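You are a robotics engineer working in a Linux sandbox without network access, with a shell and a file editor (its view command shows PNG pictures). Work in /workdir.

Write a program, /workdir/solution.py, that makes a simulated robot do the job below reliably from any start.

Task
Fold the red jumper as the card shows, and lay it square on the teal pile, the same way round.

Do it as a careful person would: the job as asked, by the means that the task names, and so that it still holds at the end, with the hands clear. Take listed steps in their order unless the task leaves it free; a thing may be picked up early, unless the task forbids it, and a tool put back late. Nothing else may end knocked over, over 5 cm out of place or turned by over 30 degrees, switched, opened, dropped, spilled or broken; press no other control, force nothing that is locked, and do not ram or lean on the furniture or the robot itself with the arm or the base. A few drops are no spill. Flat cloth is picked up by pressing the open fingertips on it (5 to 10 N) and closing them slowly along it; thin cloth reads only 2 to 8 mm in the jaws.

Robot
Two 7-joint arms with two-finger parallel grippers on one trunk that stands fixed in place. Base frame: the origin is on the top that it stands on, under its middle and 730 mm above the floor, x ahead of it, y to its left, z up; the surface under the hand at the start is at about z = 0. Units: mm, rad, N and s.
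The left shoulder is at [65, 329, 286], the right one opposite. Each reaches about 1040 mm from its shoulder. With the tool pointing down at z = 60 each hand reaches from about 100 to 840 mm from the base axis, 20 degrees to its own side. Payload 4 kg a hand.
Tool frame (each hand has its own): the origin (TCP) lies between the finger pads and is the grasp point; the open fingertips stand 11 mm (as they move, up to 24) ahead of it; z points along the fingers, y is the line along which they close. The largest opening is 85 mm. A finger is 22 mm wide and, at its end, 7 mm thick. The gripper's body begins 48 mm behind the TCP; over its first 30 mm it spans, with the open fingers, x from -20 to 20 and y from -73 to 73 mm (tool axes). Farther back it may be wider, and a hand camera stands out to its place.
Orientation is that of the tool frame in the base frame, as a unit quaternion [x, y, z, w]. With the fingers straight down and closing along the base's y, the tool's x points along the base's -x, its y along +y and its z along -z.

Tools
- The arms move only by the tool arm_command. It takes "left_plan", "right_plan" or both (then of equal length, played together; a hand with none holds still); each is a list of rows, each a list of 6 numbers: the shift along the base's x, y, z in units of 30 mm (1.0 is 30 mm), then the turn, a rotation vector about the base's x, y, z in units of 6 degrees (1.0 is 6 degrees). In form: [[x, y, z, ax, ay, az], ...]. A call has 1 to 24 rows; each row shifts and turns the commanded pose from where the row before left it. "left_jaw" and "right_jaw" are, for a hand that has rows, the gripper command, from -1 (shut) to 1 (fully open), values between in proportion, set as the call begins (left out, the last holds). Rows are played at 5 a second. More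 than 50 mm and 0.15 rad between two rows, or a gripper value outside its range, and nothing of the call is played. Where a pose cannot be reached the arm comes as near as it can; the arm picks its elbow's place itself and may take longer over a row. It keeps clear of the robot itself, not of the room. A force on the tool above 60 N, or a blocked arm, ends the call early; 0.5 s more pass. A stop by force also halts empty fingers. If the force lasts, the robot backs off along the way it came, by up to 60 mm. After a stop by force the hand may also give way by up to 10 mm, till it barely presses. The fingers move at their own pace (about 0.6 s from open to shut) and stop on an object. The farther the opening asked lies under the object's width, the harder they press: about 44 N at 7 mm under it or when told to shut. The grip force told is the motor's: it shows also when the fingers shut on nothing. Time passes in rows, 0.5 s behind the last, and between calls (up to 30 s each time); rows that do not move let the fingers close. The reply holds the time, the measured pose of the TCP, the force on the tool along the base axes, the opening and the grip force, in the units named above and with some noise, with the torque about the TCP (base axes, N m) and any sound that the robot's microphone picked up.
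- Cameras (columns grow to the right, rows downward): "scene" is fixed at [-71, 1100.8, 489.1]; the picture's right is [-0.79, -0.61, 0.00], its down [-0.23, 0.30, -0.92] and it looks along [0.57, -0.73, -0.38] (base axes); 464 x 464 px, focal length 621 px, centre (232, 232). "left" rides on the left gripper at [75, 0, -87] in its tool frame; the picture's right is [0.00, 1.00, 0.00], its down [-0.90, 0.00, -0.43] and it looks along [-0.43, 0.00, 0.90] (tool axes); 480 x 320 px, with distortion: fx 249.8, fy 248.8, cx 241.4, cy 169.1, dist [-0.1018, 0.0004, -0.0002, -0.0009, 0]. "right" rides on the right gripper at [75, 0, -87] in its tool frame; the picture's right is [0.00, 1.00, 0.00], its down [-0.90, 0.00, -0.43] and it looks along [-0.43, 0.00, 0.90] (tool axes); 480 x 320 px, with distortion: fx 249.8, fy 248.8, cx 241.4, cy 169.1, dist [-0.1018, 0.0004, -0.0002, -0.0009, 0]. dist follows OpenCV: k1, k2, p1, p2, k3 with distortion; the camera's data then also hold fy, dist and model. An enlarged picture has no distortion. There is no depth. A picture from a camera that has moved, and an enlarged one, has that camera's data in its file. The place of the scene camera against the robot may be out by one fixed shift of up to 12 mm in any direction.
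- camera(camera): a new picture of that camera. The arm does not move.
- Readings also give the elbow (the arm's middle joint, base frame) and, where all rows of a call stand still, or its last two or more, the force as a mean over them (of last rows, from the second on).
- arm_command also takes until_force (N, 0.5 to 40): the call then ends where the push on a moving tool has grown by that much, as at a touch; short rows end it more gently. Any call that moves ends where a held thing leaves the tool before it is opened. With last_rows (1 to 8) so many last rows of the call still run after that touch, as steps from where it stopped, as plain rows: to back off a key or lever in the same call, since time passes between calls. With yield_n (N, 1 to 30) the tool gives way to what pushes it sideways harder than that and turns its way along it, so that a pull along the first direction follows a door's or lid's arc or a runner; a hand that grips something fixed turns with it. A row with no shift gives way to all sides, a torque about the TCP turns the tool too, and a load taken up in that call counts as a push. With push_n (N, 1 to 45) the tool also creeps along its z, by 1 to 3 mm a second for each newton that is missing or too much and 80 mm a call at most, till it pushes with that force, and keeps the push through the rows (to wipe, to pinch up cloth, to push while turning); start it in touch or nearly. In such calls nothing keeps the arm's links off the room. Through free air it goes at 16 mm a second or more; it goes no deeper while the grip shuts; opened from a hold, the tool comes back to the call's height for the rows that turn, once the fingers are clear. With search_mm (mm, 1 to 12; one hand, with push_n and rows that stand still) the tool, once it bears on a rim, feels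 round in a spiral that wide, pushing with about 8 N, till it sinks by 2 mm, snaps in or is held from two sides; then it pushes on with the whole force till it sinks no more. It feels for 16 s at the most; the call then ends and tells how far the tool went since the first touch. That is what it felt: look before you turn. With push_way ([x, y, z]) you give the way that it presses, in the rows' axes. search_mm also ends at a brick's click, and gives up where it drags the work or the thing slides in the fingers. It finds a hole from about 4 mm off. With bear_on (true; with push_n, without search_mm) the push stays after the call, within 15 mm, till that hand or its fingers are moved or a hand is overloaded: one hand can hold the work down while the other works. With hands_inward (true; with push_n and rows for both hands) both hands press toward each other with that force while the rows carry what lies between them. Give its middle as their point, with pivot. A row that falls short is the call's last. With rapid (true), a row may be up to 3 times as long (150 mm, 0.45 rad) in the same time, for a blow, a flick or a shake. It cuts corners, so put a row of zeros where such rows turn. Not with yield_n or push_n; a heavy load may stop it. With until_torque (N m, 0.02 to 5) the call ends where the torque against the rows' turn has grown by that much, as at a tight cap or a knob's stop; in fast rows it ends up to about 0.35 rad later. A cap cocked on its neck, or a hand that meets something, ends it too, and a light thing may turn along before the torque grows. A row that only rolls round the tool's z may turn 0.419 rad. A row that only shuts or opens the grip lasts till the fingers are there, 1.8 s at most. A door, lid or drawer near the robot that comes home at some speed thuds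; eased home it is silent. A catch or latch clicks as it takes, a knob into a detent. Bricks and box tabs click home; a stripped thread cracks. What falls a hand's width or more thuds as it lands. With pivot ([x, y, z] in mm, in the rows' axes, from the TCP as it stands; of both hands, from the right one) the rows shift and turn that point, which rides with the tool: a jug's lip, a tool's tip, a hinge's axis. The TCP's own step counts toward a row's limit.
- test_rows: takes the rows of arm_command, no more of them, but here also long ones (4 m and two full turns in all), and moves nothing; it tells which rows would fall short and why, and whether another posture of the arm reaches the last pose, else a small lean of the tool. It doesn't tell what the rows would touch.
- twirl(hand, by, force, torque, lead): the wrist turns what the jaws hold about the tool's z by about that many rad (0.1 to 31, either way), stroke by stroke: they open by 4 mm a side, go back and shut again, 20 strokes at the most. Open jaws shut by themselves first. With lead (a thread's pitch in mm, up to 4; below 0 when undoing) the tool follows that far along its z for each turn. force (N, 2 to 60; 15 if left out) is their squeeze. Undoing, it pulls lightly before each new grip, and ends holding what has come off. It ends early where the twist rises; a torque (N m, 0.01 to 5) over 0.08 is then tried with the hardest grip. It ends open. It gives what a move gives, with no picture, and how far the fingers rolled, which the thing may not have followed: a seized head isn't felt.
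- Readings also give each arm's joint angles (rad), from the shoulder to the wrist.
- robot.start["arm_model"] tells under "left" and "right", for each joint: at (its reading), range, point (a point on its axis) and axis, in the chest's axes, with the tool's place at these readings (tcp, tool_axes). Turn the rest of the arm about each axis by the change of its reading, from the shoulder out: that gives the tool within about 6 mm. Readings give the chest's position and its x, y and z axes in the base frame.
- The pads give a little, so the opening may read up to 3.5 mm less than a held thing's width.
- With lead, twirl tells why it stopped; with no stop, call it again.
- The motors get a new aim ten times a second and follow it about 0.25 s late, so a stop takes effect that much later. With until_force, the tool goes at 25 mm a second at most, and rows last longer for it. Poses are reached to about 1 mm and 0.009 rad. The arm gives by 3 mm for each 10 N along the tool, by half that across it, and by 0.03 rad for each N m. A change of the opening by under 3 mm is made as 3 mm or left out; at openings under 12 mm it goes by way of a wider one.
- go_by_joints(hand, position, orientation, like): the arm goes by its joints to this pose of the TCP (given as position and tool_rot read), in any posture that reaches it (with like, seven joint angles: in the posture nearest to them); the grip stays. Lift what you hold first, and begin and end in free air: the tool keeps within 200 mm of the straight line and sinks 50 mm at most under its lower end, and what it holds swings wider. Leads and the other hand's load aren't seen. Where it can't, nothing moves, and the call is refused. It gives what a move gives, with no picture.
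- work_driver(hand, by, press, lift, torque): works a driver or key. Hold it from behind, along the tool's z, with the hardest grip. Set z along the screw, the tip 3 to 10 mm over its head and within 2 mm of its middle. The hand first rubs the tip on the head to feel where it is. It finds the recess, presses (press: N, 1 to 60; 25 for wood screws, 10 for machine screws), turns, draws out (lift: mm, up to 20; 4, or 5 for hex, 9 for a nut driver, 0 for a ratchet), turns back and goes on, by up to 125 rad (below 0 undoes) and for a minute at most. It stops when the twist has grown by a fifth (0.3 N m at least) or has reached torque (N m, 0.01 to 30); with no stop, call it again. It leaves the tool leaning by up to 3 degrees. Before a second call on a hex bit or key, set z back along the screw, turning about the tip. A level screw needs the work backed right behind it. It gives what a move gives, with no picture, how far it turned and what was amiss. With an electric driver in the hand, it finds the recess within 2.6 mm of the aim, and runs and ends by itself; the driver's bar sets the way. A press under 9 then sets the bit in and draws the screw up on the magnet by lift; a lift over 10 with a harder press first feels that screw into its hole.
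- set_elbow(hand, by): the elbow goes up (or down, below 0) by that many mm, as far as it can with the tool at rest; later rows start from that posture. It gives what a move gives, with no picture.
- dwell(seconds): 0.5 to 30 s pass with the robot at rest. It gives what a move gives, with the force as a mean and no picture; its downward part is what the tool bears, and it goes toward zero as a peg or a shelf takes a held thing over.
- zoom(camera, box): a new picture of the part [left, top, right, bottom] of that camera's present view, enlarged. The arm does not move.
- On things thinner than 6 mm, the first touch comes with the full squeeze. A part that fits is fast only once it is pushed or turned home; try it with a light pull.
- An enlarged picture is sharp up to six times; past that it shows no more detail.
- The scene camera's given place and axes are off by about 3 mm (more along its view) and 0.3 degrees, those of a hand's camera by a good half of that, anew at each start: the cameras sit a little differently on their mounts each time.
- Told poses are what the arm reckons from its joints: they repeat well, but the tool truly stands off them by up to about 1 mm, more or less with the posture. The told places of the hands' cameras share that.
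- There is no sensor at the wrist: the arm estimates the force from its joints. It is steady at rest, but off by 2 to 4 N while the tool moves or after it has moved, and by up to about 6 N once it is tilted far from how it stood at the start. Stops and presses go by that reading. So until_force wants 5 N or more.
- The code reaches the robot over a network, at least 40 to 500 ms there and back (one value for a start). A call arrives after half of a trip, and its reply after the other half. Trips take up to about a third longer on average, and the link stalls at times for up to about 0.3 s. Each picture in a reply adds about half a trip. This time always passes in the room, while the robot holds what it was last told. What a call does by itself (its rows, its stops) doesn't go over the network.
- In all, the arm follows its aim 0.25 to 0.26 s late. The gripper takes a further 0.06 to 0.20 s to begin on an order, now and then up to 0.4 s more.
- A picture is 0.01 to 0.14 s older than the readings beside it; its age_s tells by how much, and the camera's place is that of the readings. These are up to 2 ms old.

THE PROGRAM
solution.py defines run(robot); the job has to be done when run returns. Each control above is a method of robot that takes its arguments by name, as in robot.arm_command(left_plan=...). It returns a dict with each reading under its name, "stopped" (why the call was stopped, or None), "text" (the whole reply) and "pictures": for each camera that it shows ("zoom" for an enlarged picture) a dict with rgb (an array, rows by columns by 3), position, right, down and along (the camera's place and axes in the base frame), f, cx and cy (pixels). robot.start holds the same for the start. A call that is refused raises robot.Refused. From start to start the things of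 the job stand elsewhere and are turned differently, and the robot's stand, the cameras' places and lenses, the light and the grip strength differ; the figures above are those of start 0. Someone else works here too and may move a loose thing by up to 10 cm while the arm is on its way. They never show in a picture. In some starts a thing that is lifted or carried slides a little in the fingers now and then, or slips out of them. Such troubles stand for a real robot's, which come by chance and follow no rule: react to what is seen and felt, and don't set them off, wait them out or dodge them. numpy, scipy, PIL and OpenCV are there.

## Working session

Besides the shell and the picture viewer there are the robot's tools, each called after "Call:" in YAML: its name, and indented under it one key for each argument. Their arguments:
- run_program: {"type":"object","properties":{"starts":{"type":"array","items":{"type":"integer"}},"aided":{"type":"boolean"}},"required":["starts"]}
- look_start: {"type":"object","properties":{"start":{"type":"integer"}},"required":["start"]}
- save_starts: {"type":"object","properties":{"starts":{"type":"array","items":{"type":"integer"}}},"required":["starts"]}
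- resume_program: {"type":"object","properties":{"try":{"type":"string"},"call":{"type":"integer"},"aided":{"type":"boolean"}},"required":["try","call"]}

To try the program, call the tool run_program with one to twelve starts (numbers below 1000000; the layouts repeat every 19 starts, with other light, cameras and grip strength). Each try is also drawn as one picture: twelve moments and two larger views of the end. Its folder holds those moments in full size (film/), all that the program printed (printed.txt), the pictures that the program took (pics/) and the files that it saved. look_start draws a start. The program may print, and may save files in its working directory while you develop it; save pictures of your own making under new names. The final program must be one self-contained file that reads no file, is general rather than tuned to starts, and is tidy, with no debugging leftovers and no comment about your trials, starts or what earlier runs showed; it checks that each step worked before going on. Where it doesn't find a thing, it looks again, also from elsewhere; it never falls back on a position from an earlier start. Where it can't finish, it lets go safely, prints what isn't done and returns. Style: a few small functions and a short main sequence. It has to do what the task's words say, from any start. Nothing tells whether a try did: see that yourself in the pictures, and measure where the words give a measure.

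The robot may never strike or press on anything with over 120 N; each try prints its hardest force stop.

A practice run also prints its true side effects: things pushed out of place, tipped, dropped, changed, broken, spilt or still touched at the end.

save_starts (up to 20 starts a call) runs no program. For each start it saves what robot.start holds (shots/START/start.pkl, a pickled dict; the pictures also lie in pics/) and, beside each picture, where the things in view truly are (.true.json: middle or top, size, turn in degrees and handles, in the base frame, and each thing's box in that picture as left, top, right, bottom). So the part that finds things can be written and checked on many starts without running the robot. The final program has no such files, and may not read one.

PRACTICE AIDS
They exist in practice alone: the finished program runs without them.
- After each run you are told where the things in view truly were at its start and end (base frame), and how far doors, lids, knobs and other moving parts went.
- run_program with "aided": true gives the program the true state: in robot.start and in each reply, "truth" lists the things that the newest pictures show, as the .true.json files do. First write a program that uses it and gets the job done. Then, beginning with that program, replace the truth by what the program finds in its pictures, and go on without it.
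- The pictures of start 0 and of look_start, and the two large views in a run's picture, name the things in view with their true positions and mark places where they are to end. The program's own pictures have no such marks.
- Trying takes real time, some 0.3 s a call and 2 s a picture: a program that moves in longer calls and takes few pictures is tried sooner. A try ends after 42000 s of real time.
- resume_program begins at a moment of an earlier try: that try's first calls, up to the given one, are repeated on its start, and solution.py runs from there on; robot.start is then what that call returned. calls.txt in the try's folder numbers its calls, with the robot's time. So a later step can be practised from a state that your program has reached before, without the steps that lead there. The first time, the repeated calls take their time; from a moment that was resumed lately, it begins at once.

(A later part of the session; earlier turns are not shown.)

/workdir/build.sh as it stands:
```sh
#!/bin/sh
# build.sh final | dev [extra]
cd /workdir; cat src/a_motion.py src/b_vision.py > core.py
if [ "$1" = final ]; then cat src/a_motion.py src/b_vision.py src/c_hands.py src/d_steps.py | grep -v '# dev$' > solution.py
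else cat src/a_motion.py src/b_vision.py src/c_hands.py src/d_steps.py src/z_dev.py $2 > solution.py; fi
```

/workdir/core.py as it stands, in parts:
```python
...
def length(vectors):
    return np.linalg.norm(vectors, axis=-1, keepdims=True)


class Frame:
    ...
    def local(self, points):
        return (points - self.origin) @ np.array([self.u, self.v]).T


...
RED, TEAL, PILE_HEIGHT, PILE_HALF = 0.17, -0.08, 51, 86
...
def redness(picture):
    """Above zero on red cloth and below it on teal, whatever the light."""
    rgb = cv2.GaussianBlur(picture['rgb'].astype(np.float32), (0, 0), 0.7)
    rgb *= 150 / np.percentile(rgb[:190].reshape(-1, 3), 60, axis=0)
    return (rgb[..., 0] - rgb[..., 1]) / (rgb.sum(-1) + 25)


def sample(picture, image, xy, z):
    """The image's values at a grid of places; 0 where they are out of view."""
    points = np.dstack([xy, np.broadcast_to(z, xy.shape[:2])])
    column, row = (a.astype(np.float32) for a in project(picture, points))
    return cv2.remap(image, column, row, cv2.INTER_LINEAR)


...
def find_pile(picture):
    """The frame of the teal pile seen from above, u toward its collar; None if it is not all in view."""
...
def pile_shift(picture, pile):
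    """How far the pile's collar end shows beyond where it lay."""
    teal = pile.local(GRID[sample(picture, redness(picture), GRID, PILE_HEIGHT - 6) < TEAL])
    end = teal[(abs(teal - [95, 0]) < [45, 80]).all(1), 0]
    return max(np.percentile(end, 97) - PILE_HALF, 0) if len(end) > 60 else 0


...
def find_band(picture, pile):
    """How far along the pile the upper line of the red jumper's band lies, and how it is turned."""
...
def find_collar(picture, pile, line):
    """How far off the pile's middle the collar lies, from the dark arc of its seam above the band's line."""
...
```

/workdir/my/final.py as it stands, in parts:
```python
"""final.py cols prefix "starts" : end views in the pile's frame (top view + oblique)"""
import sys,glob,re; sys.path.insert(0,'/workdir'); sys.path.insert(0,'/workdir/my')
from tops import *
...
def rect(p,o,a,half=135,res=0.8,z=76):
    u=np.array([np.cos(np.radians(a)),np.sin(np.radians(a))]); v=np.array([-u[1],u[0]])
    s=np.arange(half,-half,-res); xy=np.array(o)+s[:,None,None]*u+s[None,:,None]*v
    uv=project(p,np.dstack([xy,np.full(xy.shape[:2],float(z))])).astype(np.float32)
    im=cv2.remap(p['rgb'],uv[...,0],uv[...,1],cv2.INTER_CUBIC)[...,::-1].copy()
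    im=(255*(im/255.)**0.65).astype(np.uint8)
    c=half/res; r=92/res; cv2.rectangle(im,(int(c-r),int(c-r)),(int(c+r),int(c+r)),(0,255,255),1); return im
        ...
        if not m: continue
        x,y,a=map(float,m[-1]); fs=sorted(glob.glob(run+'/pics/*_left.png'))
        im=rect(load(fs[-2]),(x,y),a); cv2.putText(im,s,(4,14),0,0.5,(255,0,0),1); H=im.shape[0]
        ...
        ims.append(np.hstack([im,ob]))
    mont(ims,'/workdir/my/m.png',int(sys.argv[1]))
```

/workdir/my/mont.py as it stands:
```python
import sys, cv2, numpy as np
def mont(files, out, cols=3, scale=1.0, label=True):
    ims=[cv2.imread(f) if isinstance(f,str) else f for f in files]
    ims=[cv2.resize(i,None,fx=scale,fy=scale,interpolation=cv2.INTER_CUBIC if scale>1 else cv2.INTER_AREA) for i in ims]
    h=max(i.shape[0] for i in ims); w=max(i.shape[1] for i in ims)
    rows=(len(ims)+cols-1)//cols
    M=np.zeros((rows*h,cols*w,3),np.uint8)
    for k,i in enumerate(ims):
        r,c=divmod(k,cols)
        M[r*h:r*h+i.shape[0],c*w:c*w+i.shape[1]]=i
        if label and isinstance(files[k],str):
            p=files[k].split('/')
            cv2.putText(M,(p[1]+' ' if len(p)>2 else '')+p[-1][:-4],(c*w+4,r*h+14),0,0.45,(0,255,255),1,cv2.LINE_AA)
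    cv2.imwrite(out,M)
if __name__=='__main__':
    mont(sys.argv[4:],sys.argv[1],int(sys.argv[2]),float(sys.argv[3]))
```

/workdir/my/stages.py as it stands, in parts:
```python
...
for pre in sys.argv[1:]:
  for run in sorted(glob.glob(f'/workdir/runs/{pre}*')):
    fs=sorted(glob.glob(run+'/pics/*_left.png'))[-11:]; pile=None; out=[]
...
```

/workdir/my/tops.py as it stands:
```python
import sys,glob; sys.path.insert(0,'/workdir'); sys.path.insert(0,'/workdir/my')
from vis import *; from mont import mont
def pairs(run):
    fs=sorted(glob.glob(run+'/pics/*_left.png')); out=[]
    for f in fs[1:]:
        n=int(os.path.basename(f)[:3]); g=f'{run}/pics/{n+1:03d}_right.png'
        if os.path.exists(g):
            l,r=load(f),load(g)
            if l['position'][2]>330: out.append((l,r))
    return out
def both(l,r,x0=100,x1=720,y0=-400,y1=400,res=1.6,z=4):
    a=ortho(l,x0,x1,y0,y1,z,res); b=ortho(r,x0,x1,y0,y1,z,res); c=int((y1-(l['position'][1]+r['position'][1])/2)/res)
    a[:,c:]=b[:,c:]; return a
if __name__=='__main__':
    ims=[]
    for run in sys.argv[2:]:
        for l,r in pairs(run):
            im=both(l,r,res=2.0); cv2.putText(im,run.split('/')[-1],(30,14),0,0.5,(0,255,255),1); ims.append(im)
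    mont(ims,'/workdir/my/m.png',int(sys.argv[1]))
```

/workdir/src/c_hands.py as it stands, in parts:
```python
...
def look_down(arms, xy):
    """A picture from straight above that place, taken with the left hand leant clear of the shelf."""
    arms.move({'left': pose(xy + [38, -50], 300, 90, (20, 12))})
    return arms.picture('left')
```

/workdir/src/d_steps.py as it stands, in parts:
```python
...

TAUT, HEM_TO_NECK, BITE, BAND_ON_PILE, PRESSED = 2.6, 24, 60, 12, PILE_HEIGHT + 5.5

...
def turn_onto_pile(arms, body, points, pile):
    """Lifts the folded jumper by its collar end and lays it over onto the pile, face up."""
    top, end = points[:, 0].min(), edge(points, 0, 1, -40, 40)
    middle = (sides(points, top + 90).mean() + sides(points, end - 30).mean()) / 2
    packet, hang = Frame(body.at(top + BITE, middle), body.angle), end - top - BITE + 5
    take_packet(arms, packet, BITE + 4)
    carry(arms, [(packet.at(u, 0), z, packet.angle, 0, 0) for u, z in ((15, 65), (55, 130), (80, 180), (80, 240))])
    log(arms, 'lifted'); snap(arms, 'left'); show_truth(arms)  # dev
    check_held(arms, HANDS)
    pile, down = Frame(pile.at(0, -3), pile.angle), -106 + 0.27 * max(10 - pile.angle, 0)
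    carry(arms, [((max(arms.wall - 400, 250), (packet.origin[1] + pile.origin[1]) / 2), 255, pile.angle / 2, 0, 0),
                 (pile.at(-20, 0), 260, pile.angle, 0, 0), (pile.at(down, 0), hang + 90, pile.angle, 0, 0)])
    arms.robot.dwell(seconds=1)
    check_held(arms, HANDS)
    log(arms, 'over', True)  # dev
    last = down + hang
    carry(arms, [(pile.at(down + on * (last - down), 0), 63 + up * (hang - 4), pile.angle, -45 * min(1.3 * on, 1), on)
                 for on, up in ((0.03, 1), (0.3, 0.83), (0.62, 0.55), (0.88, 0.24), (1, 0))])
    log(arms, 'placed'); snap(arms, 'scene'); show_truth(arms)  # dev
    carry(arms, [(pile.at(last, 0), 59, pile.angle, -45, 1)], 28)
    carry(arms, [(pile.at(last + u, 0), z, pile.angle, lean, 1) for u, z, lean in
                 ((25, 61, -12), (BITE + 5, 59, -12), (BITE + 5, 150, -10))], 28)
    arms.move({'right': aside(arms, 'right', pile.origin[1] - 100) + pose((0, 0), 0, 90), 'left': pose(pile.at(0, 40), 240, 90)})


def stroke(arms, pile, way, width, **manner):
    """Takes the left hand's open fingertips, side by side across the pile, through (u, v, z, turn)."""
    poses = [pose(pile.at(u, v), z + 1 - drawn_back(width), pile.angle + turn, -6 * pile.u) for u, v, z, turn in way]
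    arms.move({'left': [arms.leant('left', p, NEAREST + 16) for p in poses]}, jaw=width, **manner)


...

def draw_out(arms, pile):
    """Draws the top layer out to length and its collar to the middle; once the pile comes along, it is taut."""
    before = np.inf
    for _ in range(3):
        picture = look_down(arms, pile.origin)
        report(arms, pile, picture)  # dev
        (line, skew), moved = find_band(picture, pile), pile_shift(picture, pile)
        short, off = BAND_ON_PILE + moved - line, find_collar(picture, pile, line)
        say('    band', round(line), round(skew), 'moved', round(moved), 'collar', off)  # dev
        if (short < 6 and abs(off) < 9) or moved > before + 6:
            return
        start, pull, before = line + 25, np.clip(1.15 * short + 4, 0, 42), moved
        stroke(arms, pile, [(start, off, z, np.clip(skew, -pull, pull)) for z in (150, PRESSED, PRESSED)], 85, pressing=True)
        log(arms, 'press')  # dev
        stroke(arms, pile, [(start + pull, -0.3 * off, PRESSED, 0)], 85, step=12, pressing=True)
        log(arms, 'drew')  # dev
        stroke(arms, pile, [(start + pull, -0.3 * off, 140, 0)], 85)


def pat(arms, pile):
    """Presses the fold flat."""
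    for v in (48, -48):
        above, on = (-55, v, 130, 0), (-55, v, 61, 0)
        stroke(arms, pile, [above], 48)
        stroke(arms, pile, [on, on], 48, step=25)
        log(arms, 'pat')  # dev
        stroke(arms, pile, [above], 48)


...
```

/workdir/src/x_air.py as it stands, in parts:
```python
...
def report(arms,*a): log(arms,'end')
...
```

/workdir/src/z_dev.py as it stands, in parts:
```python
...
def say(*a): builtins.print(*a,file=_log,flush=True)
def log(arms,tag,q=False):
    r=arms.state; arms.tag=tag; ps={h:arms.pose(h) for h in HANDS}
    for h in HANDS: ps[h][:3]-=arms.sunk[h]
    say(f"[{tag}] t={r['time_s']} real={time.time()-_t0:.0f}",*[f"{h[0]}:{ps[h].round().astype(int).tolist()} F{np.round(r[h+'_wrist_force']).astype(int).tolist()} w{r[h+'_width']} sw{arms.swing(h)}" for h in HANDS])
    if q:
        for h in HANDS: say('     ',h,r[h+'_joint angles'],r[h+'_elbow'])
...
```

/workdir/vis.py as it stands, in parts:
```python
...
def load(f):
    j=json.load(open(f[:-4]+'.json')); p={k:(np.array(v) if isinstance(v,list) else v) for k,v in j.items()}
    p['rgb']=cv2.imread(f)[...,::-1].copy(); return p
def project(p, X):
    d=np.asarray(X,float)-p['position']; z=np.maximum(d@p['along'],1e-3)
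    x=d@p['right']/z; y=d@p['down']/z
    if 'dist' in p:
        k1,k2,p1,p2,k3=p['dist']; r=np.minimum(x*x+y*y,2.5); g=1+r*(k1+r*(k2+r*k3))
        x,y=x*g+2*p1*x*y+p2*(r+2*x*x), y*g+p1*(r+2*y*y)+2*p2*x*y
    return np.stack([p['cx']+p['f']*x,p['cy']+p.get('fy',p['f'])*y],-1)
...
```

```bash
cd /workdir && ./build.sh final; cut -c1-170 runs/043_start1536/log.txt
```

```text
[end] t=292.0 real=1332 l:[358, 400, 301, 90, 20, 12] F[-1, 2, -1] w85.3 sw-6 r:[420, 19, 155, 45, 0, 0] F[1, -1, 1] w27.9 sw8
RESULT u -97 64 v -81 77 box [-98.7 -84.3] [67.8 87.7] neck [ 60.7 -23.8] z58.0 top 97.0 cz 69.0 pile 320.0 450.0 0
    corners [[-103.0, 87.0], [-94.0, -85.0], [63.0, -82.0], [65.0, 74.0]]
    band -20 0 moved 2 collar -13 next z 60.5
[press] t=295.9 real=1342 l:[325, 437, 49, 0, -6, 0] F[-2, 0, 6] w85.7 sw1 r:[420, 19, 156, 45, 0, 0] F[1, -1, 1] w27.9 sw8
[ 0.4  0.2 -0.9]
[drew] t=297.0 real=1357 l:[346, 443, 49, 0, -6, 0] F[-5, 1, 5] w85.3 sw1 r:[420, 19, 155, 45, 0, 0] F[1, -1, 2] w27.9 sw8
[ 1.4  0.6 -0.4]
[end] t=301.2 real=1378 l:[358, 400, 300, 90, 20, 12] F[0, 0, -2] w85.3 sw-4 r:[420, 19, 155, 45, 0, 0] F[1, -1, 1] w27.9 sw8
RESULT u -89 72 v -79 82 box [-94.7 -86.3] [83.8 88. ] neck [ 74.7 -14.7] z56.0 top 96.0 cz 68.0 pile 320.0 450.0 0
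    corners [[-97.0, 84.0], [-79.0, -88.0], [82.0, -75.0], [66.0, 79.0]]
    band -6 3 moved 6 collar -6 next z 59.5
[press] t=305.1 real=1386 l:[340, 444, 49, 0, -6, 0] F[-2, 1, 7] w85.7 sw-1 r:[420, 19, 156, 45, 0, 0] F[1, -1, 2] w27.9 sw8
[ 0.1  0.  -1.6]
[drew] t=306.2 real=1402 l:[360, 447, 48, 0, -6, 0] F[-3, 2, 4] w85.7 sw-1 r:[420, 19, 155, 45, 0, 0] F[1, -1, 2] w27.9 sw8
[ 1.2  0.1 -0.9]
[end] t=310.6 real=1422 l:[360, 399, 301, 90, 20, 12] F[0, 2, -1] w85.3 sw-2 r:[420, 18, 155, 45, 0, 0] F[1, -1, 1] w27.9 sw8
RESULT u -85 76 v -77 83 box [-92.7 -86.2] [89.8 90.1] neck [ 81.6 -10.7] z55.0 top 96.0 cz 68.0 pile 320.0 450.0 0
    corners [[-92.0, 85.0], [-76.0, -87.0], [86.0, -73.0], [67.0, 80.0]]
    band 3 6 moved 6 collar -2 next z 58.5
[press] t=314.5 real=1432 l:[348, 448, 48, 0, -6, 0] F[-1, 1, 7] w85.7 sw-3 r:[420, 19, 156, 45, 0, 0] F[1, -1, 2] w27.9 sw8
[ 0.1 -0.5 -1.5]
[drew] t=315.6 real=1448 l:[369, 449, 47, 0, -6, 0] F[-4, 0, 5] w85.7 sw-3 r:[420, 19, 155, 45, 0, 0] F[1, -1, 1] w27.9 sw8
[ 1.1 -0.6 -0.4]
[end] t=319.9 real=1469 l:[358, 399, 301, 90, 20, 12] F[0, 2, -2] w85.3 sw0 r:[420, 19, 155, 45, 0, 0] F[1, -1, 1] w27.9 sw8
RESULT u -81 82 v -77 87 box [-86.7 -86.2] [93.8 90.1] neck [87.6 -9.7] z53.0 top 96.0 cz 68.0 pile 320.0 450.0 0
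    corners [[-88.0, 85.0], [-71.0, -87.0], [87.0, -73.0], [69.0, 80.0]]
    band 10 7 moved 0 collar 1 next z 57.5
```

```bash
cd /workdir && for n in 031 034 035 036 037 039; do echo "# $n: $(grep -h 'down = \|down, \|, down =' old/src$n/d_steps.py | head -1 | cut -c1-140)"; done; for r in runs/031_* runs/03[4-9]_*; do f=$r/log.txt; [ -f $f ] || continue; l=$(grep -m1 RESULT $f); [ -n "$l" ] || continue; s=${r##*start}; echo "${r#runs/} L$((s%19)) $(echo $l | awk '{print $3,$4,"v",$6,$7,"ang",$NF}')"; done
```

```text
# 031:     """Spreads the jumper face down, its neck toward the robot."""
# 034:     """Spreads the jumper face down, its neck toward the robot."""
# 035:     """Spreads the jumper face down, its neck toward the robot."""
# 036:     """Spreads the jumper face down, its neck toward the robot."""
# 037:     """Spreads the jumper face down, its neck toward the robot."""
# 039:     """Spreads the jumper face down, its neck toward the robot."""
031_start570 L0 -100 60 v -78 81 ang 16
031_start571 L1 -95 67 v -71 82 ang 38
031_start575 L5 -99 67 v -81 84 ang 19
031_start579 L9 -98 64 v -68 91 ang 9
031_start580 L10 -112 52 v -85 77 ang -31
031_start584 L14 -114 48 v -75 84 ang -32
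031_start587 L17 -107 64 v -83 86 ang -25
031_start599 L10 -110 57 v -80 79 ang -32
031_start602 L13 -102 67 v -80 84 ang 0
031_start603 L14 -110 55 v -85 79 ang -32
034_start876 L2 -93 62 v -81 85 ang -25
034_start880 L6 -103 58 v -67 85 ang 23
034_start885 L11 -105 58 v -81 73 ang -2
034_start889 L15 -96 71 v -76 81 ang -19
034_start892 L18 -90 67 v -88 88 ang -7
034_start896 L3 -95 69 v -83 80 ang -11
034_start901 L8 -93 69 v -74 82 ang -19
034_start905 L12 -91 83 v -77 80 ang -20
034_start907 L14 -95 79 v -82 78 ang -32
034_start909 L16 -87 76 v -74 79 ang 2
035_start914 L2 -85 81 v -78 83 ang -25
035_start923 L11 -91 65 v -76 88 ang -2
035_start928 L16 -92 80 v -84 83 ang 2
035_start930 L18 -92 77 v -78 84 ang -7
035_start931 L0 -92 70 v -73 81 ang 16
035_start937 L6 -93 81 v -80 87 ang 24
035_start941 L10 -88 69 v -84 78 ang -32
035_start944 L13 -93 61 v -75 80 ang 0
036_start1033 L7 -110 30 v -95 86 ang 8
036_start1071 L7 -95 73 v -81 83 ang 8
036_start1090 L7 -99 72 v -88 89 ang 8
036_start959 L9 -105 63 v -82 103 ang 10
036_start960 L10 -90 72 v -84 85 ang -32
036_start964 L14 -87 77 v -85 91 ang -33
036_start979 L10 -88 76 v -79 79 ang -32
038_start1166 L7 -94 73 v -84 86 ang 7
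038_start1242 L7 -99 68 v -96 91 ang 8
038_start1261 L7 -94 68 v -86 83 ang 8
039_start1299 L7 -101 64 v -82 81 ang 8
039_start1337 L7 -103 59 v -81 93 ang 8
039_start1344 L14 -63 94 v -75 111 ang -33
039_start1356 L7 -85 79 v -79 82 ang 7
039_start1359 L10 -86 74 v -84 93 ang -32
039_start1375 L7 -97 65 v -81 83 ang 8
039_start1413 L7 -99 61 v -84 79 ang 8
039_start1432 L7 -90 78 v -87 78 ang 8
```

```bash
cd /workdir && diff solution.py old/solution042.py && echo same; for n in 031 034 035; do grep -h 'down = ' old/src$n/d_steps.py | cut -c1-140; done; ls runs | tail -3
```

```text
same
    pile, down = Frame(pile.at(0, -3), pile.angle), V['down']
    pile, down = Frame(pile.at(0, -3), pile.angle), V['down'] + 0.27 * max(10 - pile.angle, 0)
    pile, down = Frame(pile.at(0, -3), pile.angle), V['down'] + 0.27 * max(10 - pile.angle, 0)
042_start1622
042_start1641
043_start1536
```

```bash
cd /workdir && cat > my/precomb.py <<'E'
"""precomb.py cols "idx.." prefix..: look-down pictures after the placement"""
import sys,glob; sys.path.insert(0,'/workdir'); sys.path.insert(0,'/workdir/my')
from vis import *; import core as S
from mont import mont
from final import rect
ims=[]
for pre in sys.argv[3:]:
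  for run in sorted(glob.glob(f'/workdir/runs/{pre}*')):
    fs=sorted(glob.glob(run+'/pics/*_left.png'))[-12:]; pile=None; out=[]
    for f in fs:
        p=load(f)
        if not (380<p['position'][2]<440): continue
        try: q=S.find_pile(p)
        except Exception: q=None
        red=S.sample(p,S.redness(p),S.GRID,76)>S.RED
        if q is not None and (pile is None or not out) and red[(abs(q.local(S.GRID))<60).all(-1)].mean()<0.2: pile=q; continue
        if pile is None or S.length(np.array(p['position'][:2])-pile.origin)>60: continue
        out.append(p)
    for i in map(int,sys.argv[2].split()):
        if out: im=rect(out[i],pile.origin,pile.angle,res=float(os.environ.get('RES',1.15))); cv2.putText(im,run.split('start')[-1]+f' {i}',(4,14),0,0.5,(255,0,0),1); ims.append(im)
mont(ims,'/workdir/my/m.png',int(sys.argv[1]))
E
python3 my/precomb.py 6 0 041 042
```

```text
(no output)
```

View /workdir/my/m.png

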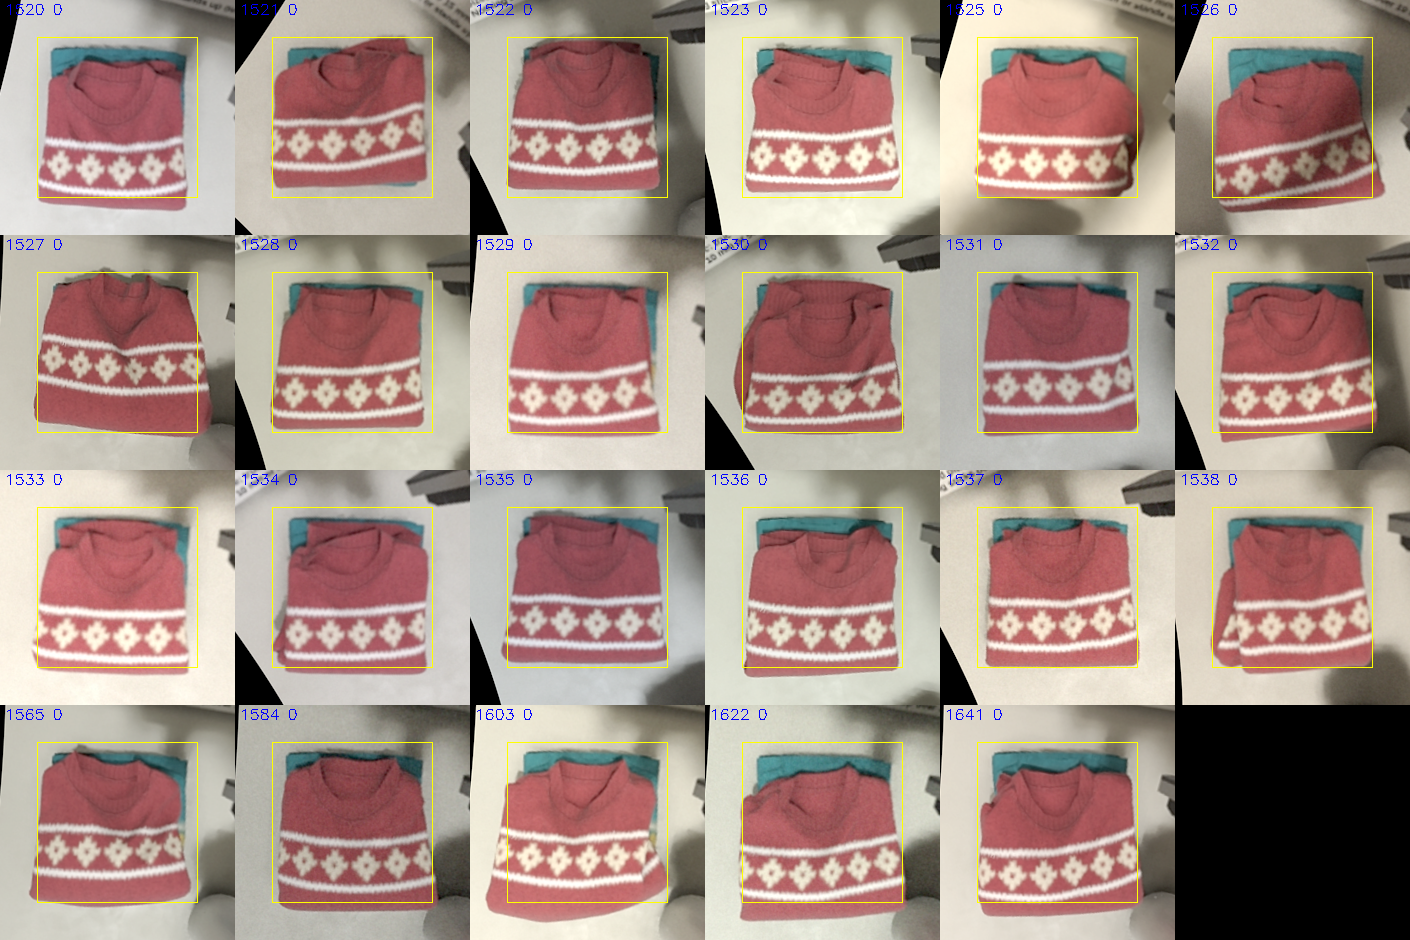

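```bash
cd /workdir && python3 - <<'E'
import sys; sys.path.insert(0,'my'); from ed import *
sub(D,"-106 + 0.27 * max(10 - pile.angle, 0)","-100 + 0.12 * max(10 - pile.angle, 0)")
sub(D,"TAUT, HEM_TO_NECK, BITE, BAND_ON_PILE, PRESSED = 2.6, 24, 60, 12, PILE_HEIGHT + 5.5","TAUT, LIGHT_PRESS = 2.6, 5.5\nHEM_TO_NECK, BITE, BAND_ON_PILE = 24, 60, 12")
s=open(D).read()
a=s.index("def draw_out"); b=s.index("def pat(")
s=s[:a]+'''def press_lightly(arms, pile, u, v, turn):
    """Lowers the fingertips till they just hold the top layer, and gives their height; more would drag the pile."""
    stroke(arms, pile, [(u, v, z, turn) for z in (150, 75)], 85)
    for z in PILE_HEIGHT + np.array([10, 8.5, 7, 5.5]):
        stroke(arms, pile, [(u, v, z, turn)] * 3, 85, pressing=True)
        log(arms, f'press {z}')  # dev
        if arms.state['left_wrist_force'][2] > LIGHT_PRESS:
            break
    return z


def draw_out(arms, pile):
    """Draws the top layer out to length and its collar to the middle; once the pile comes along, it is taut."""
    before = np.inf
    for _ in range(4):
        picture = look_down(arms, pile.origin)
        report(arms, pile, picture)  # dev
        (line, skew), moved = find_band(picture, pile), pile_shift(picture, pile)
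        short, off = BAND_ON_PILE + moved - line, find_collar(picture, pile, line)
        say('    band', round(line), round(skew), 'moved', round(moved), 'collar', off)  # dev
        if (short < 6 and abs(off) < 9) or moved > before + 8:
            return
        start, pull, before = line + 25, np.clip(1.15 * short + 4, 0, 26), min(before, moved)
        z = press_lightly(arms, pile, start, off, np.clip(skew, -pull, pull))
        stroke(arms, pile, [(start + pull, -0.3 * off, z, 0)], 85, step=12, pressing=True)
        log(arms, 'drew')  # dev
        stroke(arms, pile, [(start + pull, -0.3 * off, 140, 0)], 85)


'''+s[b:]
open(D,'w').write(s)
E
./build.sh dev; cat my/dry.py | head -60; Q=1 START=0 python3 my/dry.py 13 | tail -22 | cut -c1-170
```

```text
"""dry run of solution.py against a fake robot with made-up silhouettes: dry.py layout..."""
import sys,os,json,glob; sys.path.insert(0,'/workdir'); sys.path.insert(0,'/workdir/my')
import numpy as np, pickle, cv2
from scipy.spatial.transform import Rotation as Rot
import solution as S
from heaps import truth
LAY={0:(558,605,288,612,-74),1:(610,670,336,649,-54),2:(554,309,273,418,-115),3:(605,410,326,434,-102),4:(411,722,122,725,-71),5:(557,318,288,343,-71),6:(614,325,331,268,-66),7:(459,474,186,491,-83),8:(613,417,334,461,-109),9:(610,702,330,678,-81),10:(508,684,228,646,-123),11:(607,362,336,388,-93),12:(555,346,272,388,-111),13:(606,684,328,644,-90),14:(561,670,278,641,-123),15:(606,446,320,398,-109),16:(604,428,323,444,-90),17:(610,620,329,684,-115),18:(563,459,285,397,-97)}
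class Fake:
    class Refused(Exception): pass
    def __init__(s,k):
        s.start=pickle.load(open(f'/workdir/shots/{k}/start.pkl','rb')); s.st=dict(s.start); s.n=0; s.sw={h:0 for h in S.HANDS}; s.said=-9; s.L=LAY[k%19]
    def out(s): s.st['stopped']=None; return dict(s.st)
    def fix(s,h):
        p=np.array(s.st[h+'_position']); R=Rot.from_quat(s.st[h+'_tool_rot']); w=p-R.apply([0,0,310]); a=S.Arms(s); a.state=s.st
        j=S.joint_angles(h,w,R,s.sw[h]); s.st[h+'_joint angles']=j.round(2).tolist(); s.st[h+'_elbow']=S.elbow_at(h,w,s.sw[h]).round().tolist(); d=np.linalg.norm(w-S.shoulder(h))
        o=S.OTHER[h]; ow=np.array(s.st[o+'_position'])-Rot.from_quat(s.st[o+'_tool_rot']).apply([0,0,310])
        def line(h,w): e=np.array(s.st[h+'_elbow']); return np.vstack([np.linspace(e,w,8),np.linspace(w,np.array(s.st[h+'_position'])*0.7+0.3*w,6)])
        gap=S.length(line(h,w)[:,None]-line(o,ow)[None]).min()
        cam=p+R.apply([75,0,-87]); cx,cy=s.L[:2]; near=[q.round() for q in (cam,*np.linspace(p,w,6)[1:]) if (q[2]<300 and abs(q[1]-cy)<255 and q[0]>cx-76+0.5*q[2]-50) or q[0]>cx+135-(22 if q is cam else 55)]
        e=np.array(s.st[h+'_elbow']); arm=np.vstack([np.linspace(S.shoulder(h),e,8),np.linspace(e,w,10)]); shelf=np.hypot(np.maximum(cx+135-250-arm[:,0],0),np.maximum(608-arm[:,2],0))
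        if shelf[7]<72 or shelf.min()<52: near.append(f'shelf {shelf[7]:.0f} {shelf.min():.0f}')
        if e[1]<cy-1052: near.append(f'side {e}')
        if os.environ.get('TRACE') and int(os.environ['TRACE'])>s.n>20 and s.n%2==0 and h==os.environ.get('H','right'): print(s.n,h,p.round(),w.round(),e,round(s.sw[h]),np.array2string(j,precision=2),round(shelf.min()))
        if (d>733 or d<250 or j[5]>2 or gap<135 or near) and s.n>s.said+5: s.said=s.n; print('   KIN',h,p.round(),w.round(),round(d),np.array2string(j,precision=2),'gap',round(gap),near)
    def go_by_joints(s,hand,position,orientation,like):
        s.st[hand+'_position']=position; s.st[hand+'_tool_rot']=orientation; a=S.Arms(s); a.state=s.st; p=a.pose(hand)
        s.sw[hand]=min(range(-30,70,3),key=lambda w:abs(S.joint_angles(hand,S.wrist_at(p),S.rotation(p),w)-like)[:4].sum()); s.fix(hand); return s.out()
    def set_elbow(s,hand,by):
        a=S.Arms(s); a.state=s.st; w=S.wrist_at(a.pose(hand)); z=s.st[hand+'_elbow'][2]+by; k=1 if s.sw[hand]>=0 else -1
        s.sw[hand]=k*min(range(10,90),key=lambda q:abs(S.elbow_at(hand,w,k*q)[2]-z)); s.fix(hand); return s.out()
    def arm_command(s,**a):
        n=len(a.get('left_plan',a.get('right_plan'))); assert 1<=n<=24
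        for h in S.HANDS:
            if h+'_jaw' in a: s.st[h+'_width']=max((a[h+'_jaw']+1)*42.5,7)
        for i in range(n):
            s.n+=1
            for h in S.HANDS:
                if h+'_plan' in a:
                    r=np.array(a[h+'_plan'][i]); assert np.linalg.norm(r[:3])*30<=50 and np.radians(np.linalg.norm(r[3:])*6)<=0.15,r
                    p0,R0=np.array(s.st[h+'_position']),Rot.from_quat(s.st[h+'_tool_rot']); R1=Rot.from_rotvec(r[3:]*6,degrees=True)*R0
                    s.sw[h]=float(S.drifting(h,np.array([p0-R0.apply([0,0,310]),p0+r[:3]*30-R1.apply([0,0,310])]),Rot.concatenate([R0,R1]),s.sw[h])[-1,0])
                    s.st[h+'_position']=(s.st[h+'_position']+r[:3]*30).tolist(); s.st[h+'_tool_rot']=(Rot.from_rotvec(r[3:]*6,degrees=True)*Rot.from_quat(s.st[h+'_tool_rot'])).as_quat().tolist(); s.fix(h)
        return s.out()
    def dwell(s,seconds): return s.out()
    def camera(s,camera): return s.start
def shape(polys,o):
    m=np.zeros(S.GRID.shape[:2],np.uint8)
    for p in polys: cv2.fillPoly(m,[((np.array(p)+o-S.GRID[0,0])/2)[:,::-1].round().astype(np.int32)],1)
    return S.GRID[m>0]
def patch(k):
    L=LAY[k%19]; t=truth(k%19); c=np.array(t['centre'][:2]); oc=np.array(t['own_corners'])[:,:2]; H=S.Frame(c,S.bearing(oc[0]-oc[1])-90)
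    S.find_card=lambda p,n=None:np.array([L[0]-88.,L[1]]); S.find_pile=lambda p:S.Frame(L[2:4],L[4]+90)
    S.find_tip=lambda pts,way:H.at(34,71) if way>0 else H.at(32,-100)
    def half(k,st):
        b={0:[(0,0),(0,40),(42,148),(150,148),(355,129),(355,0)],1:[(0,0),(0,40),(20,87),(355,87),(355,0)]}[min(st,1)]
        s={0:[[(42,148),(150,148),(180,330),(140,340)]],1:[[(60,80),(170,80),(150,280),(110,280)]],2:[]}[st]
        return [[(u,k*v) for u,v in p] for p in [b]+s]
    seq=[[[(-55,129),(-55,-129),(150,-148),(150,148)],[(100,-330),(140,-330),(140,330),(100,330)]]]+[half(1,a)+half(-1,b) for a,b in ((0,0),(1,0),(1,1),(2,1),(2,2))]+[[[(0,40),(10,88),(185,88),(185,-88),(10,-88),(0,-40)]]]
    if os.environ.get('WAVE'):
        seq[0]=[[(u+30,v) for u,v in p] for p in seq[0]]; seq.insert(1,[[(min(u,325),v) for u,v in p] for p in seq[1]]); seq.insert(1,[[(min(u+55,380),v) for u,v in p] for p in seq[1]])
===== 13
    tips [472.9 390.3] [560.5 243.5]
    elbow right 8 -> -12 [390.   7. 534.] cost 1 gap 373
    elbow right -3 -> -12 [ 381. -279.  547.] cost 1 gap 575
    elbow right -3 -> -12 [ 390. -283.  504.] cost 1 gap 601
    hem [227.3 152. ] [227.3 -74. ] 410.7
    spread fault -33.0 280:95/-93 340:226/-224 ends 260 616
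    frame [261.7  39.8] -0.11551546887344075 30:125/-123 55:181/-180 100:271/-266 160:334/-336 220:143/-142 280:137/-136 340:132/-132 ends -2 355
    fold_side left fault -5.0 30:87/-123 55:87/-180 100:261/-266 160:171/-335 220:87/-142 280:87/-136 340:88/-132 ends -2 355
    fold_side right fault -4.0 30:87/-88 55:87/-88 100:261/-250 160:171/-188 220:87/-88 280:87/-88 340:88/-88 ends -2 354
    elbow right -1 -> -12 [350. -55. 502.] cost 1 gap 190
    elbow right 0 -> -12 [ 390. -236.  504.] cost 1 gap 406
    lay_sleeve left fault -38.0 30:87/-88 55:87/-88 100:87/-250 160:87/-188 220:87/-88 280:87/-88 340:88/-88 ends -2 354
    elbow right 0 -> -15 [350. -55. 502.] cost 1 gap 190
    elbow right -5 -> -12 [ 380. -190.  476.] cost 0 gap 488
    lay_sleeve right fault -37.0 30:87/-88 55:87/-88 100:87/-88 160:87/-88 220:87/-88 280:87/-88 340:88/-88 ends -2 354
    fold_hem fault -41.0 30:89/-88 55:89/-88 100:89/-88 160:89/-88 ends -2 182
    band -20 8 moved 0 collar 4
    band 10 0 moved 0 collar 4
rows 738
```

```bash
cd /workdir && ./build.sh final && python3 -m pyflakes solution.py 2>&1 | head; grep -n "PRESSED\|say(\|log(arms\|# dev" solution.py; cp solution.py old/solution044.py; cp -r src old/src044; python3 -c "import solution"
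```

```text
python3.13: No module named pyflakes
```

Call:
run_program:
  starts: [1658,1659,1660,1661,1662,1663,1664,1665,1666,1667,1668,1669]

```text
start 1658: the program ran to its end; ended at 371 s after 184 calls; force stops 0; side effects: none; picture: runs/044_start1658/film.png
truly, at the start (base frame, mm): red jumper middle [423.0, -104.0, 24.0], its own corners (two of the hem, then the upper outer ends) [[455.0, -12.0, 5.0], [494.0, -206.0, 3.0], [439.0, -151.0, 9.0], [369.0, -99.0, 3.0]], the middle of its top edge [492.0, -93.0, 1.0], 20% lying open; folding card middle [557.0, 319.0, 133.0], turned -89.0 degrees; folded teal jumper middle [288.0, 343.0, 38.0], turned -71.0 degrees
truly, at the end (base frame, mm): red jumper middle [263.0, 341.0, 67.0], its own corners (two of the hem, then the upper outer ends) [[229.0, 286.0, 68.0], [265.0, 332.0, 64.0], [321.0, 344.0, 64.0], [309.0, 393.0, 61.0]], the middle of its top edge [357.0, 379.0, 53.0], 21% lying open; folded teal jumper middle [288.0, 343.0, 38.0], turned -71.0 degrees; folded teal jumper middle [289.0, 363.0, 13.0], turned -74.0 degrees; folding card middle [557.0, 319.0, 133.0], turned -89.0 degrees

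start 1659: the program ran to its end; ended at 370 s after 162 calls; force stops 0; side effects: none; picture: runs/044_start1659/film.png
truly, at the start (base frame, mm): red jumper middle [479.0, -91.0, 24.0], its own corners (two of the hem, then the upper outer ends) [[520.0, -2.0, 5.0], [540.0, -199.0, 3.0], [491.0, -139.0, 9.0], [426.0, -80.0, 3.0]], the middle of its top edge [549.0, -86.0, 1.0], 20% lying open; folded teal jumper middle [331.0, 268.0, 38.0], turned -66.0 degrees; folding card middle [614.0, 325.0, 133.0], turned -89.0 degrees; folded teal jumper middle [331.0, 287.0, 13.0], turned -69.0 degrees
truly, at the end (base frame, mm): red jumper middle [308.0, 262.0, 66.0], its own corners (two of the hem, then the upper outer ends) [[287.0, 223.0, 75.0], [307.0, 257.0, 69.0], [379.0, 262.0, 70.0], [342.0, 317.0, 65.0]], the middle of its top edge [403.0, 305.0, 55.0], 22% lying open; folded teal jumper middle [331.0, 268.0, 38.0], turned -66.0 degrees; folded teal jumper middle [331.0, 287.0, 13.0], turned -69.0 degrees; folding card middle [614.0, 325.0, 133.0], turned -89.0 degrees

start 1660: the program ran to its end; ended at 772 s after 338 calls; force stops 0; side effects: none; picture: runs/044_start1660/film.png
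truly, at the start (base frame, mm): red jumper middle [355.0, 73.0, 24.0], its own corners (two of the hem, then the upper outer ends) [[355.0, 170.0, 5.0], [455.0, -1.0, 3.0], [386.0, 34.0, 9.0], [302.0, 60.0, 3.0]], the middle of its top edge [417.0, 105.0, 1.0], 20% lying open; folding card middle [459.0, 474.0, 133.0], turned -92.0 degrees; folded teal jumper middle [186.0, 491.0, 38.0], turned -83.0 degrees; folded teal jumper middle [189.0, 504.0, 13.0], turned -85.0 degrees
truly, at the end (base frame, mm): red jumper middle [164.0, 492.0, 67.0], its own corners (two of the hem, then the upper outer ends) [[121.0, 465.0, 67.0], [125.0, 493.0, 67.0], [242.0, 456.0, 63.0], [218.0, 547.0, 58.0]], the middle of its top edge [272.0, 508.0, 56.0], 22% lying open; folded teal jumper middle [187.0, 491.0, 38.0], turned -83.0 degrees; folded teal jumper middle [189.0, 504.0, 13.0], turned -85.0 degrees; folding card middle [461.0, 474.0, 133.0], turned -91.0 degrees

start 1661: the program ran to its end; ended at 403 s after 156 calls; force stops 0; side effects: none; picture: runs/044_start1661/film.png
truly, at the start (base frame, mm): red jumper middle [486.0, -28.0, 24.0], its own corners (two of the hem, then the upper outer ends) [[475.0, 69.0, 5.0], [593.0, -89.0, 3.0], [520.0, -63.0, 9.0], [434.0, -46.0, 3.0]], the middle of its top edge [544.0, 12.0, 1.0], 20% lying open; folding card middle [614.0, 417.0, 133.0], turned -91.0 degrees; folded teal jumper middle [334.0, 461.0, 38.0], turned -109.0 degrees; folded teal jumper middle [339.0, 465.0, 13.0], turned -112.0 degrees
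truly, at the end (base frame, mm): red jumper middle [320.0, 466.0, 67.0], its own corners (two of the hem, then the upper outer ends) [[305.0, 428.0, 76.0], [291.0, 478.0, 65.0], [360.0, 413.0, 64.0], [366.0, 506.0, 59.0]], the middle of its top edge [420.0, 438.0, 59.0], 21% lying open; folded teal jumper middle [335.0, 461.0, 38.0], turned -109.0 degrees; folded teal jumper middle [339.0, 465.0, 13.0], turned -112.0 degrees; folding card middle [614.0, 417.0, 133.0], turned -91.0 degrees

start 1662: the program ran to its end; ended at 366 s after 189 calls; force stops 0; side effects: none; picture: runs/044_start1662/film.png
truly, at the start (base frame, mm): red jumper middle [459.0, 272.0, 24.0], its own corners (two of the hem, then the upper outer ends) [[469.0, 369.0, 5.0], [550.0, 189.0, 3.0], [485.0, 230.0, 9.0], [404.0, 265.0, 3.0]], the middle of its top edge [524.0, 298.0, 1.0], 20% lying open; folded teal jumper middle [330.0, 678.0, 38.0], turned -81.0 degrees; folding card middle [610.0, 702.0, 133.0], turned -90.0 degrees; folded teal jumper middle [333.0, 694.0, 13.0], turned -84.0 degrees
truly, at the end (base frame, mm): red jumper middle [308.0, 678.0, 67.0], its own corners (two of the hem, then the upper outer ends) [[272.0, 638.0, 74.0], [299.0, 668.0, 66.0], [364.0, 659.0, 62.0], [359.0, 718.0, 70.0]], the middle of its top edge [408.0, 692.0, 57.0], 21% lying open; folded teal jumper middle [331.0, 678.0, 38.0], turned -81.0 degrees; folded teal jumper middle [333.0, 694.0, 13.0], turned -84.0 degrees; folding card middle [610.0, 702.0, 133.0], turned -90.0 degrees

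start 1663: the program ran to its end; ended at 503 s after 264 calls; force stops 0; side effects: none; picture: runs/044_start1663/film.png
truly, at the start (base frame, mm): red jumper middle [417.0, 257.0, 24.0], its own corners (two of the hem, then the upper outer ends) [[463.0, 343.0, 5.0], [471.0, 146.0, 3.0], [426.0, 208.0, 9.0], [364.0, 271.0, 3.0]], the middle of its top edge [487.0, 257.0, 1.0], 20% lying open; folded teal jumper middle [229.0, 645.0, 38.0], turned -122.0 degrees
truly, at the end (base frame, mm): red jumper middle [217.0, 662.0, 65.0], its own corners (two of the hem, then the upper outer ends) [[157.0, 643.0, 70.0], [194.0, 674.0, 66.0], [256.0, 600.0, 63.0], [297.0, 669.0, 60.0]], the middle of its top edge [313.0, 604.0, 55.0], 23% lying open; folded teal jumper middle [229.0, 645.0, 38.0], turned -123.0 degrees; folded teal jumper middle [236.0, 647.0, 13.0], turned -125.0 degrees; folding card middle [509.0, 670.0, 133.0], turned -90.0 degrees

start 1664: the program ran to its end; ended at 373 s after 170 calls; force stops 0; side effects: none; picture: runs/044_start1664/film.png
truly, at the start (base frame, mm): red jumper middle [429.0, -15.0, 24.0], its own corners (two of the hem, then the upper outer ends) [[421.0, 83.0, 5.0], [534.0, -79.0, 3.0], [462.0, -51.0, 9.0], [377.0, -32.0, 3.0]], the middle of its top edge [488.0, 23.0, 1.0], 20% lying open; folded teal jumper middle [336.0, 388.0, 38.0], turned -93.0 degrees; folding card middle [607.0, 362.0, 133.0], turned -89.0 degrees
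truly, at the end (base frame, mm): red jumper middle [313.0, 392.0, 65.0], its own corners (two of the hem, then the upper outer ends) [[271.0, 375.0, 71.0], [314.0, 399.0, 61.0], [370.0, 357.0, 63.0], [359.0, 426.0, 61.0]], the middle of its top edge [420.0, 386.0, 56.0], 22% lying open; folded teal jumper middle [336.0, 388.0, 38.0], turned -93.0 degrees; folded teal jumper middle [344.0, 396.0, 13.0], turned -95.0 degrees; folding card middle [607.0, 362.0, 133.0], turned -89.0 degrees

start 1665: the program ran to its end; ended at 361 s after 174 calls; force stops 0; side effects: none; picture: runs/044_start1665/film.png
truly, at the start (base frame, mm): red jumper middle [394.0, -89.0, 24.0], its own corners (two of the hem, then the upper outer ends) [[406.0, 8.0, 5.0], [483.0, -174.0, 3.0], [419.0, -131.0, 9.0], [339.0, -95.0, 3.0]], the middle of its top edge [459.0, -64.0, 1.0], 20% lying open; folding card middle [555.0, 346.0, 133.0], turned -90.0 degrees; folded teal jumper middle [272.0, 388.0, 38.0], turned -111.0 degrees; folded teal jumper middle [276.0, 392.0, 13.0], turned -114.0 degrees
truly, at the end (base frame, mm): red jumper middle [252.0, 400.0, 67.0], its own corners (two of the hem, then the upper outer ends) [[218.0, 374.0, 72.0], [217.0, 398.0, 71.0], [304.0, 342.0, 66.0], [322.0, 419.0, 62.0]], the middle of its top edge [353.0, 367.0, 56.0], 21% lying open; folded teal jumper middle [272.0, 388.0, 38.0], turned -111.0 degrees; folded teal jumper middle [276.0, 392.0, 13.0], turned -114.0 degrees; folding card middle [555.0, 346.0, 133.0], turned -90.0 degrees

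start 1666: the program ran to its end; ended at 408 s after 206 calls; force stops 0; side effects: none; picture: runs/044_start1666/film.png
truly, at the start (base frame, mm): red jumper middle [481.0, 312.0, 24.0], its own corners (two of the hem, then the upper outer ends) [[479.0, 409.0, 5.0], [582.0, 241.0, 3.0], [512.0, 274.0, 9.0], [428.0, 298.0, 3.0]], the middle of its top edge [542.0, 346.0, 1.0], 20% lying open; folding card middle [606.0, 684.0, 133.0], turned -88.0 degrees; folded teal jumper middle [328.0, 644.0, 38.0], turned -90.0 degrees; folded teal jumper middle [335.0, 652.0, 13.0], turned -93.0 degrees; ball winder base middle [575.0, 665.0, 679.0], turned -90.0 degrees; winder project board middle [620.0, 660.0, 644.0], turned -90.0 degrees; crank wheel middle [580.0, 435.0, 654.0], turned -90.0 degrees
truly, at the end (base frame, mm): red jumper middle [306.0, 643.0, 65.0], its own corners (two of the hem, then the upper outer ends) [[260.0, 621.0, 71.0], [286.0, 645.0, 67.0], [367.0, 617.0, 56.0], [346.0, 724.0, 56.0]], the middle of its top edge [417.0, 648.0, 54.0], 23% lying open; folded teal jumper middle [328.0, 644.0, 38.0], turned -90.0 degrees; folded teal jumper middle [335.0, 652.0, 13.0], turned -93.0 degrees; folding card middle [606.0, 684.0, 133.0], turned -88.0 degrees; ball winder base middle [575.0, 665.0, 679.0], turned -90.0 degrees; winder project board middle [620.0, 660.0, 644.0], turned -90.0 degrees; crank wheel middle [580.0, 435.0, 654.0], turned -90.0 degrees

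start 1667: the program ran to its end; ended at 378 s after 188 calls; force stops 0; side effects: none; picture: runs/044_start1667/film.png
truly, at the start (base frame, mm): red jumper middle [441.0, 191.0, 24.0], its own corners (two of the hem, then the upper outer ends) [[473.0, 283.0, 5.0], [511.0, 89.0, 3.0], [457.0, 144.0, 9.0], [387.0, 196.0, 3.0]], the middle of its top edge [510.0, 202.0, 1.0], 20% lying open; folding card middle [561.0, 670.0, 133.0], turned -88.0 degrees; folded teal jumper middle [278.0, 641.0, 38.0], turned -123.0 degrees; folded teal jumper middle [285.0, 643.0, 13.0], turned -125.0 degrees
truly, at the end (base frame, mm): red jumper middle [258.0, 653.0, 66.0], its own corners (two of the hem, then the upper outer ends) [[220.0, 656.0, 75.0], [237.0, 695.0, 71.0], [302.0, 592.0, 63.0], [332.0, 654.0, 60.0]], the middle of its top edge [353.0, 598.0, 54.0], 22% lying open; folded teal jumper middle [278.0, 641.0, 38.0], turned -123.0 degrees; folded teal jumper middle [285.0, 643.0, 13.0], turned -125.0 degrees; folding card middle [561.0, 670.0, 133.0], turned -88.0 degrees

start 1668: the program ran to its end; ended at 343 s after 140 calls; force stops 0; side effects: none; picture: runs/044_start1668/film.png
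truly, at the start (base frame, mm): red jumper middle [530.0, -53.0, 24.0], its own corners (two of the hem, then the upper outer ends) [[553.0, 42.0, 5.0], [610.0, -147.0, 3.0], [550.0, -98.0, 9.0], [475.0, -53.0, 3.0]], the middle of its top edge [598.0, -35.0, 1.0], 20% lying open; folded teal jumper middle [320.0, 397.0, 38.0], turned -109.0 degrees; folded teal jumper middle [324.0, 402.0, 13.0], turned -112.0 degrees; folding card middle [606.0, 445.0, 133.0], turned -93.0 degrees
truly, at the end (base frame, mm): red jumper middle [423.0, -105.0, 18.0], its own corners (two of the hem, then the upper outer ends) [[450.0, -154.0, 22.0], [440.0, -122.0, 18.0], [339.0, -98.0, 15.0], [389.0, -46.0, 21.0]], the middle of its top edge [319.0, -54.0, 2.0], 21% lying open
The jumper is not folded onto the pile: the fingers did not catch the cloth

start 1669: the program ran to its end; ended at 337 s after 151 calls; force stops 0; side effects: none; picture: runs/044_start1669/film.png
truly, at the start (base frame, mm): red jumper middle [496.0, 22.0, 24.0], its own corners (two of the hem, then the upper outer ends) [[505.0, 120.0, 5.0], [588.0, -60.0, 3.0], [522.0, -19.0, 9.0], [442.0, 15.0, 3.0]], the middle of its top edge [560.0, 49.0, 1.0], 20% lying open; folding card middle [604.0, 428.0, 133.0], turned -89.0 degrees; folded teal jumper middle [323.0, 444.0, 38.0], turned -90.0 degrees; folded teal jumper middle [329.0, 452.0, 13.0], turned -92.0 degrees
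truly, at the end (base frame, mm): red jumper middle [312.0, 452.0, 69.0], its own corners (two of the hem, then the upper outer ends) [[316.0, 441.0, 57.0], [285.0, 457.0, 71.0], [369.0, 434.0, 67.0], [352.0, 481.0, 62.0]], the middle of its top edge [412.0, 463.0, 64.0], 19% lying open; folded teal jumper middle [323.0, 444.0, 38.0], turned -90.0 degrees; folded teal jumper middle [329.0, 452.0, 13.0], turned -92.0 degrees; folding card middle [604.0, 428.0, 133.0], turned -89.0 degrees
```

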